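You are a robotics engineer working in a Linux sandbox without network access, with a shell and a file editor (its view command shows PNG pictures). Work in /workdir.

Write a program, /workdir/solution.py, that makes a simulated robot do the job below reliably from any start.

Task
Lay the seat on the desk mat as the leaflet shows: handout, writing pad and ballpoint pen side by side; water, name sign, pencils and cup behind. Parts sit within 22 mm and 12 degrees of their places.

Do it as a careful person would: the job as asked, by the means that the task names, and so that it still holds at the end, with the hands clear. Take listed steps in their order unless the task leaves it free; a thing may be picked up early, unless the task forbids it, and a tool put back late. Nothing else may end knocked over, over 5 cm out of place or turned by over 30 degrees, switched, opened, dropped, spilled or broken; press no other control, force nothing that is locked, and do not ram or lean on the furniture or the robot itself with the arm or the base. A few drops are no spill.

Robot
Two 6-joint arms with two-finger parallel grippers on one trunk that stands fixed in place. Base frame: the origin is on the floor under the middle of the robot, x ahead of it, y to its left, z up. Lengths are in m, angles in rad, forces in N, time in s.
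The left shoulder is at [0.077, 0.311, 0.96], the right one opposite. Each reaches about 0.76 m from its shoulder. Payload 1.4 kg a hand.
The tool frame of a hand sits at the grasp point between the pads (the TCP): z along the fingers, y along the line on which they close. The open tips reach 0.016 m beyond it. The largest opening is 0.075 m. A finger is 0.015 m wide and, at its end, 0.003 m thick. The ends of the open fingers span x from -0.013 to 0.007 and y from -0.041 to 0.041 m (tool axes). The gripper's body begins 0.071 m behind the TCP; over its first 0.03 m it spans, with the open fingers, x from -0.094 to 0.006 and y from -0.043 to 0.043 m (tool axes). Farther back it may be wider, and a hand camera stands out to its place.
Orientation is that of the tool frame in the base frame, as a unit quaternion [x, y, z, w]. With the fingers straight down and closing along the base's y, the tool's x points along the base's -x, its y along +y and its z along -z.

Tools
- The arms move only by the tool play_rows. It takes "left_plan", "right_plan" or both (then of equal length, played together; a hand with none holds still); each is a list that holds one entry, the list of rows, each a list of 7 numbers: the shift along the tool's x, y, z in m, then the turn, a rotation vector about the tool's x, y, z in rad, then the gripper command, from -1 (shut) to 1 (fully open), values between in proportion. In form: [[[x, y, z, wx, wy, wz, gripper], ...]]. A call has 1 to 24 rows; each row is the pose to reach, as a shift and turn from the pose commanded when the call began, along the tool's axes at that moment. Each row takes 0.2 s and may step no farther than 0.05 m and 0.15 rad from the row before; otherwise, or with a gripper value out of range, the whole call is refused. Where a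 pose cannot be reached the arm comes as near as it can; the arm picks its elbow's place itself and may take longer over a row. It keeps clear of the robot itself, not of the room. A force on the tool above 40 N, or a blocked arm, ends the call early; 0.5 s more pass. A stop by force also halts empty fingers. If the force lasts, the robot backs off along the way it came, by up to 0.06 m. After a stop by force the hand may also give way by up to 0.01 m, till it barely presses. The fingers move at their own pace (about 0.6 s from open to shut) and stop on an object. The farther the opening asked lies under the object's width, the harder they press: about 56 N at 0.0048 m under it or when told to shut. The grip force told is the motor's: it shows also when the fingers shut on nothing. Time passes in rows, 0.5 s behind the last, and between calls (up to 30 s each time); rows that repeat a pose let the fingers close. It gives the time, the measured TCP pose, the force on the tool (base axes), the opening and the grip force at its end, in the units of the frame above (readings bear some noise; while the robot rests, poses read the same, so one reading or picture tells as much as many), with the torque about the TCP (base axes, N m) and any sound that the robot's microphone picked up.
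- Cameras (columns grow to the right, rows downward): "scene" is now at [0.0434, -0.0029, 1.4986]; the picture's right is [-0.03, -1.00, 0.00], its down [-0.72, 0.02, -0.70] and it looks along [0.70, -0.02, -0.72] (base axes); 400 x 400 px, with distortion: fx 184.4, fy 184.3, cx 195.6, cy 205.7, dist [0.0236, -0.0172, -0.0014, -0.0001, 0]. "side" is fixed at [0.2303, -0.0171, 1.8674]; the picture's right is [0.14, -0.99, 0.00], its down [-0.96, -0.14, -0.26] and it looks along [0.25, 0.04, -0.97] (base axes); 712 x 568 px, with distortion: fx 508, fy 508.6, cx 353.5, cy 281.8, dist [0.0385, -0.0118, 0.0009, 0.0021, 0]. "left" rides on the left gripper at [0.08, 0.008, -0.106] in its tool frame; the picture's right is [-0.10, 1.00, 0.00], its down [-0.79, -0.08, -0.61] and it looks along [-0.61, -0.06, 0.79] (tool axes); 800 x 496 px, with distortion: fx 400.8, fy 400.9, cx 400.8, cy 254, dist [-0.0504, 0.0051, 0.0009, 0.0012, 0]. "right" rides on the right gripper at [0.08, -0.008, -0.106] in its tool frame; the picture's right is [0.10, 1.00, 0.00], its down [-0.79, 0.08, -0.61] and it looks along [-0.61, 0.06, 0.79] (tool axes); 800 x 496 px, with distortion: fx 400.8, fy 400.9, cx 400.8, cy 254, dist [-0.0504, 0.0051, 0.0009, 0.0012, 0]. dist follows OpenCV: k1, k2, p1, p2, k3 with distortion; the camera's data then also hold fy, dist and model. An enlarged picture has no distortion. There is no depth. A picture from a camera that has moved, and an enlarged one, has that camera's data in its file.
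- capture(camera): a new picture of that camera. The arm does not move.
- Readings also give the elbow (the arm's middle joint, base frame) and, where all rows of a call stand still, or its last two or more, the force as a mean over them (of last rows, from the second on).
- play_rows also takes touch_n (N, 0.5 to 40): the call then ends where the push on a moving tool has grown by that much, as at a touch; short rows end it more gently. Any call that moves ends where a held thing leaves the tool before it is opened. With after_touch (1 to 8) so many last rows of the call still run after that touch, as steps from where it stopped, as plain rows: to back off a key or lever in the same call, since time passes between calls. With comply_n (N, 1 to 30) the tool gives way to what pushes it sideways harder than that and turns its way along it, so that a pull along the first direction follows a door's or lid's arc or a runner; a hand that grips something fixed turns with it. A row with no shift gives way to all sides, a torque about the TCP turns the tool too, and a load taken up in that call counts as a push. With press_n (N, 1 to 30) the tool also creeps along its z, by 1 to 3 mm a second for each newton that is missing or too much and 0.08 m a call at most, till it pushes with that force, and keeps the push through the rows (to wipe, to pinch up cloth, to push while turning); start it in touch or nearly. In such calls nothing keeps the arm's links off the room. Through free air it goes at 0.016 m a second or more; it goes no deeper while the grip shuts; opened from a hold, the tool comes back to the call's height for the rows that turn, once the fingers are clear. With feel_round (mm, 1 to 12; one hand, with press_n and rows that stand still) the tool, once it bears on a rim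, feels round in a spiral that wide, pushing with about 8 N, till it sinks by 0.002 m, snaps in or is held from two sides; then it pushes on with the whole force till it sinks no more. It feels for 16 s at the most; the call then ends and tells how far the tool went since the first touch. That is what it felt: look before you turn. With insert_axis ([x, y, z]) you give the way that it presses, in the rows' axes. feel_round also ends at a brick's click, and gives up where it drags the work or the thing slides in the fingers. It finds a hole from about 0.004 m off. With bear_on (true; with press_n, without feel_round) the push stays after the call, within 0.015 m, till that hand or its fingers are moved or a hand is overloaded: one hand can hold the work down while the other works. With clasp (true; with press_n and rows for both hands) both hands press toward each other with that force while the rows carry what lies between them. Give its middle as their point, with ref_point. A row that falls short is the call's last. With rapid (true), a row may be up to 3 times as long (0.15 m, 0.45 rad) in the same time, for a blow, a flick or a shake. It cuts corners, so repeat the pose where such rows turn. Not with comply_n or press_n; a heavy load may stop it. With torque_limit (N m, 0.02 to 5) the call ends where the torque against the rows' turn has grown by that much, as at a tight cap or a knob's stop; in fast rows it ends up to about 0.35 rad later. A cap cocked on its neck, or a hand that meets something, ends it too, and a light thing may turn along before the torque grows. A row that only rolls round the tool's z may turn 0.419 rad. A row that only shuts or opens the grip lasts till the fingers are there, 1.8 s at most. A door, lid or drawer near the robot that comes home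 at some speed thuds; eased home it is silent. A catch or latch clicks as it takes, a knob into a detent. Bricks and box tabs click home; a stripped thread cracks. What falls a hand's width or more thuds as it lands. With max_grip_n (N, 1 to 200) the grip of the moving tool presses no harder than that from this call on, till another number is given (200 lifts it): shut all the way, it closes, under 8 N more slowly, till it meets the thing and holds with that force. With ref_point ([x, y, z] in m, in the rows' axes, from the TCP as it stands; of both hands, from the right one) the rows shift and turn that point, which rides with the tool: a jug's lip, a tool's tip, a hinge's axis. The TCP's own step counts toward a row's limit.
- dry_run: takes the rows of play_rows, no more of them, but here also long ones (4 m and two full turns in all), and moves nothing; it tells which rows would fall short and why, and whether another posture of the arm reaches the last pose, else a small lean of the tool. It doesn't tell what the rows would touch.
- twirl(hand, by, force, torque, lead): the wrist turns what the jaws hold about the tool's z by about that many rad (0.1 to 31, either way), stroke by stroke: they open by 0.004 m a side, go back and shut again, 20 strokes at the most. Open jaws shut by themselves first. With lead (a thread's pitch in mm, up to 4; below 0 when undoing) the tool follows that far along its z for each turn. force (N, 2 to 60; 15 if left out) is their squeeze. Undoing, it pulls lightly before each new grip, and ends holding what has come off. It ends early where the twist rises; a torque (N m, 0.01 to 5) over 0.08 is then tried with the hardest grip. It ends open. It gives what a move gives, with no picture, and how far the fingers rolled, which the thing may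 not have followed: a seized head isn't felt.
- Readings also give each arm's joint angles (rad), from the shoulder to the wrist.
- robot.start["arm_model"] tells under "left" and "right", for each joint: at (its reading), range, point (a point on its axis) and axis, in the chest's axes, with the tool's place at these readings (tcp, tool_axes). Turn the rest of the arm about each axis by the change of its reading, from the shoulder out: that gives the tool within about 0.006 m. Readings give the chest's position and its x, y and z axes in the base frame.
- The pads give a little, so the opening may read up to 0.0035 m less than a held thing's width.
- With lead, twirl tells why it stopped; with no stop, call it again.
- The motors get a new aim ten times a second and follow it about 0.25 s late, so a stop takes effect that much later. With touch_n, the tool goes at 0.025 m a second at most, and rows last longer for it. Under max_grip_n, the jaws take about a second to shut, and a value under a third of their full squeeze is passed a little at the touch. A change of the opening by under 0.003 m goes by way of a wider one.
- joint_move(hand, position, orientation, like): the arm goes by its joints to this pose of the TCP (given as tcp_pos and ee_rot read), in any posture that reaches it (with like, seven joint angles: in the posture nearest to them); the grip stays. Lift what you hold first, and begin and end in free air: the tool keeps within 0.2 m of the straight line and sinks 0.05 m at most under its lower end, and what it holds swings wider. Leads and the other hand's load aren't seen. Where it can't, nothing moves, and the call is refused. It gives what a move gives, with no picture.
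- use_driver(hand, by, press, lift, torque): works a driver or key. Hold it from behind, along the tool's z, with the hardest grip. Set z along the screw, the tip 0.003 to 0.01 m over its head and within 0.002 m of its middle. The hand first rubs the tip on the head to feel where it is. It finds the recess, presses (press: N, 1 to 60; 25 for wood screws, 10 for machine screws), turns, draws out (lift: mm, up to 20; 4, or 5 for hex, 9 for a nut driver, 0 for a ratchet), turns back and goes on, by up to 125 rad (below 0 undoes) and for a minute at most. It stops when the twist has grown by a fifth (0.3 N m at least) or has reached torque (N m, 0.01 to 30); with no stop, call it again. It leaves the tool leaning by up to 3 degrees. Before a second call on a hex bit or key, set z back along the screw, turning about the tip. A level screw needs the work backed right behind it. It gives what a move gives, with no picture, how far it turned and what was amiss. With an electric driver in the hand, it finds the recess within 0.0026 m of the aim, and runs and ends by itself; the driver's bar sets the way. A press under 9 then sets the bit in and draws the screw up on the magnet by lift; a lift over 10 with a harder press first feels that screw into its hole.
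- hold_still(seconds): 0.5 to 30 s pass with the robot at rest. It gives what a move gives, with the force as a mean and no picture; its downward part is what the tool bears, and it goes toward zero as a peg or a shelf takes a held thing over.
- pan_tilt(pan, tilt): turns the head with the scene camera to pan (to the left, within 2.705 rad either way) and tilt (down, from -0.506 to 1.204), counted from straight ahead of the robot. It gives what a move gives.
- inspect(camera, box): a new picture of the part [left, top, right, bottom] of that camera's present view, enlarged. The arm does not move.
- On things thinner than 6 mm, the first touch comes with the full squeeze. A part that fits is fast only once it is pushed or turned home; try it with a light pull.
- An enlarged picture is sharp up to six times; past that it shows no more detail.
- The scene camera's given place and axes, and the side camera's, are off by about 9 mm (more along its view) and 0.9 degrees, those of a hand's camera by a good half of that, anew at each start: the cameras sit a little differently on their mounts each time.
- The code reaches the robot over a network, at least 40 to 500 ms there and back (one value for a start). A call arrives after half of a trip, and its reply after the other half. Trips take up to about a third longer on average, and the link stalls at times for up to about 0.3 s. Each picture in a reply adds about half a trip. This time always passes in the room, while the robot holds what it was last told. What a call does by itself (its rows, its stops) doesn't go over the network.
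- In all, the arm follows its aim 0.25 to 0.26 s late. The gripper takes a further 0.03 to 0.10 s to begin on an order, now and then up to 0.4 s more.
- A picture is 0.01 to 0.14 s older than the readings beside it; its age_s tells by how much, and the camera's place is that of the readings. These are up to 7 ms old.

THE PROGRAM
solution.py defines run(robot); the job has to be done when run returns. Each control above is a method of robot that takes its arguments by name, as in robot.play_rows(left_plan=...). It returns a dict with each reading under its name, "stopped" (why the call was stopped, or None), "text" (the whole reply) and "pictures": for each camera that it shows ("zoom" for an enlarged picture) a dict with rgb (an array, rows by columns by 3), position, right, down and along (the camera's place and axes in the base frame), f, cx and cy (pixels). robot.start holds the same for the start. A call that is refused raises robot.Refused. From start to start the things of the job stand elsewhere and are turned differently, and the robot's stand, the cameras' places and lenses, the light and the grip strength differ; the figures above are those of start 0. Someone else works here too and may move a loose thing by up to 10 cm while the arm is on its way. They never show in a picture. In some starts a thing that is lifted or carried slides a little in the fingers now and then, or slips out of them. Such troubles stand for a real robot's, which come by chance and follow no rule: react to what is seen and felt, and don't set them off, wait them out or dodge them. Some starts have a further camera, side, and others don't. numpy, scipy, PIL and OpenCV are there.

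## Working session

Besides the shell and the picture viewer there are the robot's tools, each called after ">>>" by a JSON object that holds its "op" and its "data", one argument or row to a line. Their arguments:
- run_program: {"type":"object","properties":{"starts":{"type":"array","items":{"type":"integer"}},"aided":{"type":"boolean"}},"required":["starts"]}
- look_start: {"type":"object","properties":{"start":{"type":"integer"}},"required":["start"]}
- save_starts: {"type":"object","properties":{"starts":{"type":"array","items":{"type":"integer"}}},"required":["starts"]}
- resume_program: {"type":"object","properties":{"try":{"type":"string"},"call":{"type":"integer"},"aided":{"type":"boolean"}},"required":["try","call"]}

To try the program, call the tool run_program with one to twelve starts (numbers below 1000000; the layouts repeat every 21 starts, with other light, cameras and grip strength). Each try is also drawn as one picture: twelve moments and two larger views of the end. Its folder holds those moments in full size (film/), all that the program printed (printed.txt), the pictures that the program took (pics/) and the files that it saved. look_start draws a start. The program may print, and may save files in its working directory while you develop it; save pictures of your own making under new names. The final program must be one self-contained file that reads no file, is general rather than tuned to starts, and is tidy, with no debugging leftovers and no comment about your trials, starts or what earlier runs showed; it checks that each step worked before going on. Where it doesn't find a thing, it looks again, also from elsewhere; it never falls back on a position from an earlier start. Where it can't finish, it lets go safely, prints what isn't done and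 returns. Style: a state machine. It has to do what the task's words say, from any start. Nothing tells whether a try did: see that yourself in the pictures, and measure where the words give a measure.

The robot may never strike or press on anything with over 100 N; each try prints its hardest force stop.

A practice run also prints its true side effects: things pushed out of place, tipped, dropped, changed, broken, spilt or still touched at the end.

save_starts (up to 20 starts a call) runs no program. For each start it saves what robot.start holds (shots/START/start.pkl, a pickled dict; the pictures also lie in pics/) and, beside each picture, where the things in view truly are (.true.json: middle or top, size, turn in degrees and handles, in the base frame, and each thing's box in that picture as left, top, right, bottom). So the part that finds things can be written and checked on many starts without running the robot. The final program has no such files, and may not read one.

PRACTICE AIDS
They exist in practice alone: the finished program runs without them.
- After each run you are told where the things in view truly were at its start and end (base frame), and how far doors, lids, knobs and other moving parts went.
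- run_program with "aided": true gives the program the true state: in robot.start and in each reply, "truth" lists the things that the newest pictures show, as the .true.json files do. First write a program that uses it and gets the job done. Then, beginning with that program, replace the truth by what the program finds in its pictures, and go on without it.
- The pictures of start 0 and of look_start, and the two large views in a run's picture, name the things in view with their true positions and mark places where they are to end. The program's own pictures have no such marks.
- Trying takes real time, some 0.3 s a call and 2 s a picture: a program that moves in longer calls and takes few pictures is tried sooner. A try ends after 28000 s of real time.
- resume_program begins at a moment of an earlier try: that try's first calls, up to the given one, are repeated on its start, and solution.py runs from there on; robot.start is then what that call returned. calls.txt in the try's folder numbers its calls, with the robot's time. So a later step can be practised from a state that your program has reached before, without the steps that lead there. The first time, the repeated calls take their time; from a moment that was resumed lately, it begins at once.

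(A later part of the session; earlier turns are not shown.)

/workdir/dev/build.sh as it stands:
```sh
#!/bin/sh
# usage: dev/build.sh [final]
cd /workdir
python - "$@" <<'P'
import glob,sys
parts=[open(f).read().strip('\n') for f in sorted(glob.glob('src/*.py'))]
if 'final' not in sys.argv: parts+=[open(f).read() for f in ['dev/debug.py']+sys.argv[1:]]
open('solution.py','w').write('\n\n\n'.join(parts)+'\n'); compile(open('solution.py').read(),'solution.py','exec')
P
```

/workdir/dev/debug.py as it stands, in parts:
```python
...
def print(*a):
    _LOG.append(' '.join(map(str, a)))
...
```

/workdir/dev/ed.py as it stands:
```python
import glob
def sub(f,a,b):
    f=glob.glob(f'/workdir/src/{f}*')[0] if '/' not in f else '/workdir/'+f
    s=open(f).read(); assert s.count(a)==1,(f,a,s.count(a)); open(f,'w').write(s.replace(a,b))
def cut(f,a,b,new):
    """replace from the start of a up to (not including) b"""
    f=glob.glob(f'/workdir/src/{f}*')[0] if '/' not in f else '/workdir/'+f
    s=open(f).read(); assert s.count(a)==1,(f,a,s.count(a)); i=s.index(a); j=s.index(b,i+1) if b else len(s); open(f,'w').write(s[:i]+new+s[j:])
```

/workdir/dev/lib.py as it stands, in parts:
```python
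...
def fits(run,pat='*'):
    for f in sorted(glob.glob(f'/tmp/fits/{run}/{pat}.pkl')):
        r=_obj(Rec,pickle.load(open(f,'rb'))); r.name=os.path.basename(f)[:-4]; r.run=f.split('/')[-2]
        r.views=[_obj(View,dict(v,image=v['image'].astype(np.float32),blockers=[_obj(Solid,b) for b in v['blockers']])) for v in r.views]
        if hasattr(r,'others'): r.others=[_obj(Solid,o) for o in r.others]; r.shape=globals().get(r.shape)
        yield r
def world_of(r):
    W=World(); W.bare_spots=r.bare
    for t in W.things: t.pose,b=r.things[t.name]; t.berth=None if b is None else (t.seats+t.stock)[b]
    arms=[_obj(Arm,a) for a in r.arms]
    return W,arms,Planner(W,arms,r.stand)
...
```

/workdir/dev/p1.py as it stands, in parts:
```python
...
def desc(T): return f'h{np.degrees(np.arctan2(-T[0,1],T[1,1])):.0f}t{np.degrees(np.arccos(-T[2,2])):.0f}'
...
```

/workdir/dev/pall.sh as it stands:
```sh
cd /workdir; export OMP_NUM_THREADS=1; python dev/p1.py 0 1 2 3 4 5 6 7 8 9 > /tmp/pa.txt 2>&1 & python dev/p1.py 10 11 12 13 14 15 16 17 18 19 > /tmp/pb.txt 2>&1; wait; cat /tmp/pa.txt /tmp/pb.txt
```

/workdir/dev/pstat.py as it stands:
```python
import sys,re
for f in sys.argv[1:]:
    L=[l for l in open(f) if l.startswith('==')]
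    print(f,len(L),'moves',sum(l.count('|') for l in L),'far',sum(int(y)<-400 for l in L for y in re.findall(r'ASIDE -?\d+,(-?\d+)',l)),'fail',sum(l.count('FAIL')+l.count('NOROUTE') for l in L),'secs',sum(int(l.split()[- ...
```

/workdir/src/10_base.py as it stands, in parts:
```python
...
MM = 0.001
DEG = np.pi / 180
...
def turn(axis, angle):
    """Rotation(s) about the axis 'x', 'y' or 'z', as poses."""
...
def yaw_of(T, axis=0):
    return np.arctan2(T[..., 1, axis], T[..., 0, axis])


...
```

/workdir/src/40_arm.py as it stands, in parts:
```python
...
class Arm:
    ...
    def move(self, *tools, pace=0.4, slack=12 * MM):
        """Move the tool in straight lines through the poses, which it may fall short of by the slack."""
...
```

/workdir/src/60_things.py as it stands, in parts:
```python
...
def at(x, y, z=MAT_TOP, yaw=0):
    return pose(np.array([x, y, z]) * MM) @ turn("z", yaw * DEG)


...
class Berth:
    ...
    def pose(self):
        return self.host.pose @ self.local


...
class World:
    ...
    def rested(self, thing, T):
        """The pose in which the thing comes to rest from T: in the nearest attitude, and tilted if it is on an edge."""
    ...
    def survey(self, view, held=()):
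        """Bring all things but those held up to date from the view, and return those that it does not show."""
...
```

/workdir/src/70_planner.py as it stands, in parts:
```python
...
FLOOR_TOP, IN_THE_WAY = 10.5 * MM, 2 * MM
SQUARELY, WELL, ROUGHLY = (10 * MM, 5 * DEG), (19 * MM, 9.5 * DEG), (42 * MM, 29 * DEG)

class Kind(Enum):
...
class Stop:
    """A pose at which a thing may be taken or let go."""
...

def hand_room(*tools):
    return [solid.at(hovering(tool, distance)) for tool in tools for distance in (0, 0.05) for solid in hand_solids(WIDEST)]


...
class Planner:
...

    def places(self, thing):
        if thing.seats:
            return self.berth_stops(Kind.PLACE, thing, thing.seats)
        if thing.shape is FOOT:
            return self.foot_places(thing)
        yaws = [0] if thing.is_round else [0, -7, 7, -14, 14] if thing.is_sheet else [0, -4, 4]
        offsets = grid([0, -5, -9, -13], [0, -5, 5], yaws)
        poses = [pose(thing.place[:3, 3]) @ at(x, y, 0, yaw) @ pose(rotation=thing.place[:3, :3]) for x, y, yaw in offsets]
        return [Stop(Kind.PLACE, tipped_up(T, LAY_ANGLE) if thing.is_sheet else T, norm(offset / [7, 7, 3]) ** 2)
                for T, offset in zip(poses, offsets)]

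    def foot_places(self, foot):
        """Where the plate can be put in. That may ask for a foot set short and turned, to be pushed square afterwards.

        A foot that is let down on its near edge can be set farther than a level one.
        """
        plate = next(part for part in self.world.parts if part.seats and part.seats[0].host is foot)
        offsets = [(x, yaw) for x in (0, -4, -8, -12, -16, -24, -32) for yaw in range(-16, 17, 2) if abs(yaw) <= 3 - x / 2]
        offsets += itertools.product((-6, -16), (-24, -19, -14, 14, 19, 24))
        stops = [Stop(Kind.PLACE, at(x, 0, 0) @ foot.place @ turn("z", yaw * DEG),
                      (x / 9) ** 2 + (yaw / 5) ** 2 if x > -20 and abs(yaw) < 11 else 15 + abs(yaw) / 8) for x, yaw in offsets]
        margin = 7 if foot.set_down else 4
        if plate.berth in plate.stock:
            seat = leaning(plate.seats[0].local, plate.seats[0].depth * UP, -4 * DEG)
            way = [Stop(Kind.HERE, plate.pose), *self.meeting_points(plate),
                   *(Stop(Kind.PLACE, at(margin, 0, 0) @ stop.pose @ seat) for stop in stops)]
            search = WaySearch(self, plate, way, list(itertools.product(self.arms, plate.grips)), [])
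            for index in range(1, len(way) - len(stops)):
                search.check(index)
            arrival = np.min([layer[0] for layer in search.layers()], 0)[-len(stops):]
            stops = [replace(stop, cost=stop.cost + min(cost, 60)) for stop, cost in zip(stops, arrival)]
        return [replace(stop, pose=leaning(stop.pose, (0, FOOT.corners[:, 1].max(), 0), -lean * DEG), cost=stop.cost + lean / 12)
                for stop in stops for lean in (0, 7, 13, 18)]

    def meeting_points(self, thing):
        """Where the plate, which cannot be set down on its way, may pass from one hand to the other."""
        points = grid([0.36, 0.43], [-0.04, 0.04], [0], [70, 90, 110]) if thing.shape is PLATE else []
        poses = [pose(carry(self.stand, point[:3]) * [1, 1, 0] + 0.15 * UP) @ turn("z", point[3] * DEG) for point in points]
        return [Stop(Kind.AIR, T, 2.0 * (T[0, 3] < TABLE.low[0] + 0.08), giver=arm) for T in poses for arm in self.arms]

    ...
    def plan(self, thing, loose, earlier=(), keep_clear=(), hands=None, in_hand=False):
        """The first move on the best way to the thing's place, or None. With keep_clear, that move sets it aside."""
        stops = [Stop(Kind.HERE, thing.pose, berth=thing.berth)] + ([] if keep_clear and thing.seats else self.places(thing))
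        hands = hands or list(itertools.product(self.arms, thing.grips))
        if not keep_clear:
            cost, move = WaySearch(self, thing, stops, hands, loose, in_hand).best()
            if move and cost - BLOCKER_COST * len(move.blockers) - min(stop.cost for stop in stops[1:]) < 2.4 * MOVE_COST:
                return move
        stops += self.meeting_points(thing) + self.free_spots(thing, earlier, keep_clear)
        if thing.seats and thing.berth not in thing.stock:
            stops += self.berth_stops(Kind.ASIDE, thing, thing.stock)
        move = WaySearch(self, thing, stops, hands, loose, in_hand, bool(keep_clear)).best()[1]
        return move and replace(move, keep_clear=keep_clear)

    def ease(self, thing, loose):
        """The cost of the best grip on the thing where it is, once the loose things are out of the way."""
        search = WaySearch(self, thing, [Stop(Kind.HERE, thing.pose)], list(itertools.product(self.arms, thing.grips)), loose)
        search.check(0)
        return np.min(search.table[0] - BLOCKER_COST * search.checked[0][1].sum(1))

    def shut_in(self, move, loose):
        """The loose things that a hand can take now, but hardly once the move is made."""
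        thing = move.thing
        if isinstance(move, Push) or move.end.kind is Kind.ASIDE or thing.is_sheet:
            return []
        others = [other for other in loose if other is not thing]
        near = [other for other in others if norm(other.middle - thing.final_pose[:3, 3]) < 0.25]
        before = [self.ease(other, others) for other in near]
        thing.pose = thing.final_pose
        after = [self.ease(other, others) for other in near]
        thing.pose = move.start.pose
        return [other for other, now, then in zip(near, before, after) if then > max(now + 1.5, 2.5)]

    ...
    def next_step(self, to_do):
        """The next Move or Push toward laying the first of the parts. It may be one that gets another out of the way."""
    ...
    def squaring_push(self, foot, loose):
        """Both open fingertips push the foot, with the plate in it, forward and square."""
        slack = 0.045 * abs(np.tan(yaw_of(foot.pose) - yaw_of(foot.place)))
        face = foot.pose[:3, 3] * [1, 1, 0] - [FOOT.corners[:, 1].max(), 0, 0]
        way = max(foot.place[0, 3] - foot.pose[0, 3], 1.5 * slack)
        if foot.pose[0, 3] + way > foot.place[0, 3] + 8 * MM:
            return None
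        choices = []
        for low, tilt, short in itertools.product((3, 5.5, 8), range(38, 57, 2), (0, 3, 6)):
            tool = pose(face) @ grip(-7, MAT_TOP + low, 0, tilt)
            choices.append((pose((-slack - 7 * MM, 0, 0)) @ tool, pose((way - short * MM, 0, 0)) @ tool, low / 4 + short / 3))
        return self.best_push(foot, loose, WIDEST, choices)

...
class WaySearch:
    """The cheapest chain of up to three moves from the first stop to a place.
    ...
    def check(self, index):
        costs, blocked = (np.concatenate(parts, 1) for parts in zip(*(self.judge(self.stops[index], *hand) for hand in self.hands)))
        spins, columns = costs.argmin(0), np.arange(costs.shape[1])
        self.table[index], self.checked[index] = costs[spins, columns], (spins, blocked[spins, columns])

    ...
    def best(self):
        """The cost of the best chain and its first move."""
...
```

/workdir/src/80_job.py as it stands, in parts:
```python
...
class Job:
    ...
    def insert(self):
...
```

```bash
cd /workdir && cat > dev/f1.py <<'E'
from lib import *
from p1 import desc
r=next(fits('018_start132','0326*')); W,arms,P=world_of(r); W.survey(r.views[0])
foot,plate=W.parts[3:5]
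todo=W.parts[3:]
t0=time.time(); S=P.places(foot) if P.places.__code__.co_argcount==2 else P.places(foot,[p for p in todo if not p.berth]); print(time.time()-t0)
S=sorted(S,key=lambda s:s.cost)
for s in S[:40]:
    if s.pose[2,2]>.999: print(np.round((s.pose[:2,3]-foot.place[:2,3])*1e3), round(np.degrees(yaw_of(s.pose))-90), round(s.cost,1))
mv=P.next_step(todo); print(mv.thing.name,mv.end.pose[:3,3],np.degrees(yaw_of(mv.end.pose))-90, desc(mv.end.pose@mv.hold))
foot.pose=W.rested(foot,mv.end.pose); foot.set_down=True
mv=P.next_step(todo[1:]); print(type(mv).__name__,mv.thing.name)
E
python dev/f1.py
```

```text
0.7692165374755859
[-4.  0.] -4 8.4
[-8.  0.] -4 8.4
[-8.  0.] -6 8.5
[-12.   0.] -4 9.0
[-12.   0.] -6 9.1
[-8.  0.] -2 9.2
[-12.   0.] -2 9.4
[-16.   0.] -4 9.9
[-12.   0.] -8 9.9
[-16.   0.] -6 10.2
[-16.   0.] -2 10.3
[-16.   0.] -8 11.3
sign foot [0.11 0.06 0.01] -184.0 h86t19
Move name plate
```

```bash
cd /workdir && cat > dev/f2.py <<'E'
from lib import *
from p1 import desc
r=next(fits('018_start132','0355*')); W,arms,P=world_of(r); W.survey(r.views[0])
foot,plate=W.parts[3:5]; print(foot.pose[:3,3]*1e3,np.degrees(yaw_of(foot.pose))%180-90, r.stand[:3,3], plate.pose[:3,3], np.degrees(yaw_of(plate.pose)))
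loose=[p for p in W.parts[5:] if not p.berth]
mv=P.plan(plate,loose); print(mv and mv.end.kind)
for x in (2,0,-4,-8,-12,-16,-20):
    row=[]
    for yaw in range(-12,7,2):
        foot.pose=at(x,0,0)@foot.place@turn('z',yaw*DEG)
        stops=[Stop(Kind.HERE,plate.pose,berth=plate.berth)]+P.places(plate)+P.meeting_points(plate)
        c,mv=WaySearch(P,plate,stops,list(itertools.product(arms,plate.grips)),loose).best()
        row.append(f'{c:5.1f}'+(mv.arm.name[0]+mv.end.kind.name[0]+desc(mv.start.pose@mv.hold)[-2:] if mv else '    '))
    print(f'{x:4d}',*row)
E
python dev/f2.py
```

```text
[110.96  54.07   3.  ] -4.219081358812801 [-0.51 -0.03 -0.74] [-0.05 -0.38  0.01] 6.411481134820026
None
   2   9.2rP60  11.4rP50   inf       inf       inf       inf       inf       inf      15.5rA50  12.5rA50
   0   8.7rP60  11.0rP50  12.2rP60   inf       inf       inf       inf       inf      15.2rA50  12.2rA50
  -4   7.8rP60   9.2rP60  11.5rP60   inf       inf       inf       inf       inf      14.7rA50  11.9rA50
  -8   7.4rP60   8.1rP60  10.9rP50  11.8rP60   inf       inf       inf      15.6rA50  14.4rA50  11.6rA50
 -12   6.9rP60   7.5rP60   8.7rP60  11.3rP60  12.4rP60   inf       inf      14.9rA50  12.5rA50  11.3rA50
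 -16   6.5rP60   7.2rP60   7.8rP60   9.4rP60  11.6rP60   inf       inf      14.5rA50  11.8rA50  10.9rA50
 -20   6.3rP60   6.7rP60   7.4rP60   8.2rP60  11.1rP60  12.1rP60  15.3rA50  14.3rA50  11.5rA50  10.7rA50
```

```bash
cd /workdir && cat > /tmp/e.py <<'E'
import sys; sys.path.insert(0,'dev')
from ed import *
sub('70','''    def places(self, thing):
''','''    def places(self, thing, loose):
''')
sub('70','return self.foot_places(thing)','return self.foot_places(thing, loose)')
sub('70','def foot_places(self, foot):','def foot_places(self, foot, loose):')
sub('70','''            way = [Stop(Kind.HERE, plate.pose), *self.meeting_points(plate),
                   *(Stop(Kind.PLACE, at(margin, 0, 0) @ stop.pose @ seat) for stop in stops)]
            search = WaySearch(self, plate, way, list(itertools.product(self.arms, plate.grips)), [])
            for index in range(1, len(way) - len(stops)):
                search.check(index)
''','''            way = [Stop(Kind.HERE, plate.pose, berth=plate.berth), *self.meeting_points(plate),
                   *(Stop(Kind.PLACE, at(margin, 0, 0) @ stop.pose @ seat, berth=plate.seats[0]) for stop in stops)]
            search = WaySearch(self, plate, way, list(itertools.product(self.arms, plate.grips)), loose)
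            with supposing(foot, foot.place):
                for index in range(len(way)):
                    search.check(index)
''')
sub('70','''        stops = [Stop(Kind.HERE, thing.pose, berth=thing.berth)] + ([] if keep_clear and thing.seats else self.places(thing))
''','''        stops = [Stop(Kind.HERE, thing.pose, berth=thing.berth)]
        stops += [] if keep_clear and thing.seats else self.places(thing, loose)
''')
sub('70','''        thing.pose = thing.final_pose
        after = [self.ease(other, others) for other in near]
        thing.pose = move.start.pose
''','''        with supposing(thing, thing.final_pose):
            after = [self.ease(other, others) for other in near]
''')
sub('70','''def hand_room(*tools):''','''@contextmanager
def supposing(thing, T):
    """Plan as if the thing were at this pose."""
    actual, thing.pose = thing.pose, T
    yield
    thing.pose = actual


def hand_room(*tools):''')
E
python /tmp/e.py; sed -n 1,30p src/10_base.py
```

```text
"""Lay a conference seat on the desk mat, in the order of the leaflet.

The world frame is the mat's: origin on the table under its middle, x away from
the robot, y to the left, z up. Lengths are in metres unless they are scaled by MM.
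"""
import copy
import itertools
from dataclasses import dataclass, replace
from enum import Enum, auto

import cv2
import numpy as np
from scipy.ndimage import maximum_filter1d, uniform_filter1d
from scipy.optimize import least_squares
from scipy.sparse.csgraph import dijkstra
from scipy.spatial import ConvexHull
from scipy.spatial.transform import Rotation

MM = 0.001
DEG = np.pi / 180
UP = np.array([0.0, 0.0, 1.0])


# ---------------------------------------------------------------- rigid geometry

def pose(position=(0, 0, 0), rotation=np.eye(3)):
    position, rotation = np.asarray(position, float), np.asarray(rotation, float)
    T = np.zeros(np.broadcast_shapes(position.shape[:-1], rotation.shape[:-2]) + (4, 4))
    T[..., :3, :3], T[..., :3, 3], T[..., 3, 3] = rotation, position, 1
    return T
```

```bash
cd /workdir && sed -i 's/^import itertools$/import itertools\nfrom contextlib import contextmanager/' src/10_base.py && python dev/f1.py; cat dev/debug.py | head -60; grep -n "foot" runs/018_start132/log.txt | cut -c1-220 | sed -n 1,60p
```

```text
1.5288763046264648
[-12.   0.] -8 19.3
[-16.   0.] -8 19.8
[-8.  0.] 6 19.9
[-16.   0.] -10 20.5
[-12.   0.] 6 20.6
[-12.   0.] 4 20.8
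[-8.  0.] 4 20.9
[-16.   0.] 4 21.6
[-12.   0.] 8 21.6
[-16.   0.] 6 21.9
[-16.   0.] 8 23.0
sign foot [0.11 0.06 0.01] -188.0 h82t19
Move name plate
# ---- development only
import pickle as _pickle, time as _time, traceback as _tb
np.set_printoptions(suppress=True, linewidth=200, precision=1)
class _Recorder:
    def __init__(s, robot):
        s.r, s.Refused, s.start, s.log, s.t = robot, robot.Refused, robot.start, [], 0
        s.keep('start', {}, robot.start)
    def keep(s, name, kw, reply):
        if isinstance(reply, dict):
            s.t = reply.get('time', s.t)
            reply = dict(reply, pictures={k: {a: b for a, b in p.items() if a != 'rgb'} for k, p in reply.get('pictures', {}).items()})
        s.log.append((name, kw, reply))
    def __getattr__(s, name):
        def call(**kw):
            try: reply = getattr(s.r, name)(**kw)
            except s.Refused as e:
                s.keep(name, kw, str(e)); raise
            s.keep(name, kw, reply); return reply
        return call
_R = [None]
_LOG = []
import builtins as _b
def print(*a):
    _LOG.append(' '.join(map(str, a)))
def _mm(T): return (to_twist(T) * [1e3, 1e3, 1e3, 57.3, 57.3, 57.3]).round(1)
def _desc(T): return f'h{np.degrees(np.arctan2(-T[0,1],T[1,1])):.0f}t{np.degrees(np.arccos(-T[2,2])):.0f}'
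def _wrap(state):
    name = state.name.lower(); f = getattr(Job, name)
    def g(self):
        m = self.step; x = ''
        if name == 'push': x = f'{m.thing.name} {m.arm.name} {_desc(m.start)} {(m.start[:3,3]*1e3).round()}>{(m.end[:3,3]*1e3).round()} from {_mm(m.thing.pose)}'
        if name == 'carry': x = f'gap {m.arm.gap*1e3:.1f}'
        if name == 'search': x = ' '.join(t.name for t in self.wanted)
        if name == 'pick': x = f'{m.thing.name} {m.arm.name} {_desc(m.start.pose@m.hold)}>{_desc(m.end.pose@m.hold)} {m.end.kind.name} {(m.start.pose[:3,3]*1e3).round()}>{(m.end.pose[:3,3]*1e3).round()}'
        if name == 'choose':
            x = ' '.join('unseen:' + t.name for t in self.unseen)
            if isinstance(m, Move) and m.thing.pose is not None: x += f' off {((m.thing.middle - carry(tipped_up(m.end.pose, -LAY_ANGLE) if m.thing.is_sheet else m.end.pose, m.thing.shape.middle)) * 1e3).round()} {bool(m.thing.berth)}'
        if x or name not in ('look', 'choose', 'withdraw'): print(f'#{len(_R[0].log)} t{_R[0].t:.0f} {name} {x}')
        return f(self)
    setattr(Job, name, g)
for _s in State:
    if _s is not State.DONE: _wrap(_s)
_SHAPES = {id(v): k for k, v in list(globals().items()) if isinstance(v, Shape)}
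_HOOK = [None]
def _logged(f):
    def _fit(shape, T, views, others, frame, search, sigma):
        fit = f(shape, T, views, others, frame, search, sigma)
        who = _tb.extract_stack(limit=2)[0].name
        if who not in ('fit', 'locate_camera', 'fit_in_hand'):
            print(f'  #{len(_R[0].log)} {who} {_SHAPES.get(id(shape))} {fit.edges*100:.0f}/{fit.colour*100:.0f}/{fit.seen*100:.0f}', *_mm(inv(frame) @ fit.pose @ inv(T) @ frame).round().astype(int))
            if _HOOK[0]: _HOOK[0](who, shape, T, views, others, frame, search, sigma, fit)
        return fit
    return _fit
fit_shape, fit_in_hand = _logged(fit_shape), _logged(fit_in_hand)
_lag = Arm.lag.fget
def _l(self):
    print('   lag', _tb.extract_stack(limit=2)[0].name, *((self.tool - self.tool_at(self.aim))[:3, 3] * 1e3).round(1)); return _lag(self)
Arm.lag = property(_l)
_update = Calibration.update
def _u(self):
8:#97 t136 pick sign foot left h-81t0>h-15t0 ASIDE [-81.  10.   3.]>[-79. 272.   5.]
56:#326 t441 pick sign foot left h-15t5>h86t19 PLACE [-76. 270.   5.]>[111.  55.   9.]
62:#355 t482 push sign foot left h-59t48 [140. 121.  24.]>[ 85. 108.  24.] from [111.   54.1   3.   -0.1   0.1 -94.2]
84:#423 t580 push sign foot left h-0t38 [37. 39. 25.]>[90. 39. 25.] from [ 87.1  38.6   5.1  -2.2   2.9 -73.8]
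86:#443 t607 push sign foot left h-0t44 [85. 42. 22.]>[93. 42. 22.] from [122.6  42.1   3.    0.   -0.  -90.7]
88:#462 t629 push sign foot left h-0t44 [89. 42. 22.]>[97. 42. 22.] from [126.5  41.9   3.    0.1  -0.1 -90.5]
```

```bash
cd /workdir && cat > /tmp/e.py <<'E'
import sys; sys.path.insert(0,'dev')
from ed import *
sub('70','''        if foot.pose[0, 3] + way > foot.place[0, 3] + 8 * MM:
            return None
''','''        if way < 4 * MM or foot.pose[0, 3] + way > foot.place[0, 3] + 8 * MM:
            return None
        aside = np.clip(foot.place[1, 3] - foot.pose[1, 3], -0.35 * way, 0.35 * way)
''')
sub('70','pose((way - short * MM, 0, 0)) @ tool','pose((way - short * MM, aside, 0)) @ tool')
sub('70','SQUARELY, WELL, ROUGHLY = (10 * MM, 5 * DEG)','SQUARELY, WELL, ROUGHLY = (12 * MM, 6 * DEG)')
E
python /tmp/e.py; sh dev/pall.sh > /tmp/p5.txt; python dev/pstat.py /tmp/p5.txt; grep -o -E "^== [0-9]+ \[[^]]*\]|(PUSH )?(foot|plate):[^|]*|\*\*[^*]*\*\*" /tmp/p5.txt | tr '\n' ';' | sed 's/;==/\n/g'
```

```text
/tmp/p5.txt 20 moves 307 far 24 fail 2 secs 300
== 0 [0.56 0.08];foot:L ASIDE 52,286 ;foot:L -7,0 y19 lean18 ;plate:R AIR -125,-115 ;plate:L ;plate:L AIR -125,-115 ;PUSH foot:L h-36t40 ;foot:L -11,-1 y4 lean18 ;**block FAIL**
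 1 [0.46 0.03];foot:L y0 ;plate:R AIR -95,15 ;plate:L 
 2 [ 0.56 -0.03];foot:L ASIDE 69,286 ;foot:L -13,0 y8 lean18 ;plate:R AIR -125,-15 ;plate:L lean3 ;PUSH foot:L h-0t44 
 3 [0.51 0.03];foot:L ASIDE 53,286 ;foot:L -17,1 y-8 lean13 ;plate:R lean3 ;PUSH foot:L h-0t44 
 4 [ 0.41 -0.08];foot:L y-0 ;plate:R 
 5 [ 0.51 -0.03];foot:R ASIDE 40,-510 ;foot:R -17,1 y-6 lean13 ;plate:R lean3 ;PUSH foot:L h-0t44 
 6 [ 0.51 -0.03];foot:L ASIDE 61,321 ;foot:L -9,0 y-6 lean18 ;plate:R lean3 
 7 [0.46 0.08];foot:L y2 ;plate:R AIR -95,-35 ;plate:L 
 8 [0.46 0.12];foot:L ASIDE -13,288 ;foot:L -4,0 y2 ;plate:R AIR -95,-85 ;plate:L 
 9 [ 0.56 -0.08];PUSH foot:L h11t50 ;foot:L -19,-1 y8 lean18 ;plate:R AIR -125,35 ;plate:L lean3 ;PUSH foot:R h-0t46 
 10 [0.56 0.08];PUSH foot:L h-46t54 ;foot:L -9,-1 y19 lean7 ;plate:R AIR -125,-115 ;plate:L ;plate:L AIR -125,-115 ;PUSH foot:L h-36t40 ;foot:L -11,-1 y4 lean18 ;**block FAIL**
 11 [0.51 0.08];foot:L -8,0 y6 lean7 ;plate:R AIR -75,-35 ;plate:L lean3 
 12 [0.46 0.08];foot:L y2 ;plate:R AIR -95,-35 ;plate:L 
 13 [ 0.46 -0.03];foot:L ASIDE 91,302 ;foot:L -7,0 y-2 lean7 ;plate:R lean3 
 14 [0.51 0.03];PUSH foot:L h-64t54 ;foot:L -11,0 y4 lean7 ;plate:R AIR -75,-65 ;plate:L lean3 
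 15 [ 0.41 -0.03];foot:L ASIDE 135,120 ;foot:L y0 ;plate:R 
 16 [ 0.46 -0.03];foot:L ASIDE 92,300 ;foot:L -13,1 y-6 lean13 ;plate:R lean3 ;PUSH foot:L h-0t44 
 17 [0.51 0.03];foot:L ASIDE 57,279 ;foot:L -17,0 y4 lean13 ;plate:R AIR -75,15 ;plate:L lean3 ;PUSH foot:L h-0t38 
 18 [0.51 0.03];foot:L ASIDE 98,290 ;foot:L -9,0 y4 lean13 ;plate:R AIR -75,-65 ;plate:L lean3 
 19 [ 0.46 -0.03];foot:R ASIDE -80,-570 ;foot:R -4,0 y-2 lean7 ;plate:R lean3 ;
```

```bash
cd /workdir && cat > /tmp/e.py <<'E'
import sys; sys.path.insert(0,'dev')
from ed import *
sub('70','''        way = max(foot.place[0, 3] - foot.pose[0, 3], 1.5 * slack)
        if way < 4 * MM or foot.pose[0, 3] + way > foot.place[0, 3] + 8 * MM:
            return None
        aside = np.clip(foot.place[1, 3] - foot.pose[1, 3], -0.35 * way, 0.35 * way)
''','''        way, aside, _ = (foot.place - foot.pose)[:3, 3]
        way = np.clip(1.5 * slack, way, way + 7 * MM)
        if way + slack < 5 * MM:
            return None
        aside = np.clip(aside, -0.35 * abs(way), 0.35 * abs(way))
''')
sub('70','''                      (x / 9) ** 2 + (yaw / 5) ** 2 if x > -20 and abs(yaw) < 11 else 15 + abs(yaw) / 8) for x, yaw in offsets]''',
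'''                      (x / 9) ** 2 + (yaw / 5) ** 2 if x > -20 and abs(yaw) < 11 else 15 + abs(yaw) / 8 + abs(x + 18) / 8)
                 for x, yaw in offsets]''')
E
python /tmp/e.py; (python dev/p1.py 0 & python dev/p1.py 10; wait); sh dev/build.sh
```

```text
== 10 [0.56 0.08] holder:R ASIDE 10,-570 | handout:R | pad:R | pen:L | PUSH foot:L h-46t54 | foot:L -19,-1 y14 lean7 | plate:R AIR -125,-115 | plate:L | PUSH foot:L h-0t46 | bottle:L | block:R 0,-5 | pencil:R | pencil2:L | holder:R -5,-5 | cup:L | 8 s
== 0 [0.56 0.08] foot:L ASIDE 52,286 | block:R ASIDE -140,-540 | holder:L ASIDE -71,330 | handout:R | pad:R | pen:L | foot:L -17,0 y14 lean18 | plate:R AIR -125,-115 | plate:L | PUSH foot:L h-0t46 | bottle:R ASIDE 108,-120 | bottle:L | block:R 0,-5 | pencil:R | pencil2:R | holder:L -13,0 | cup:L | 12 s
```

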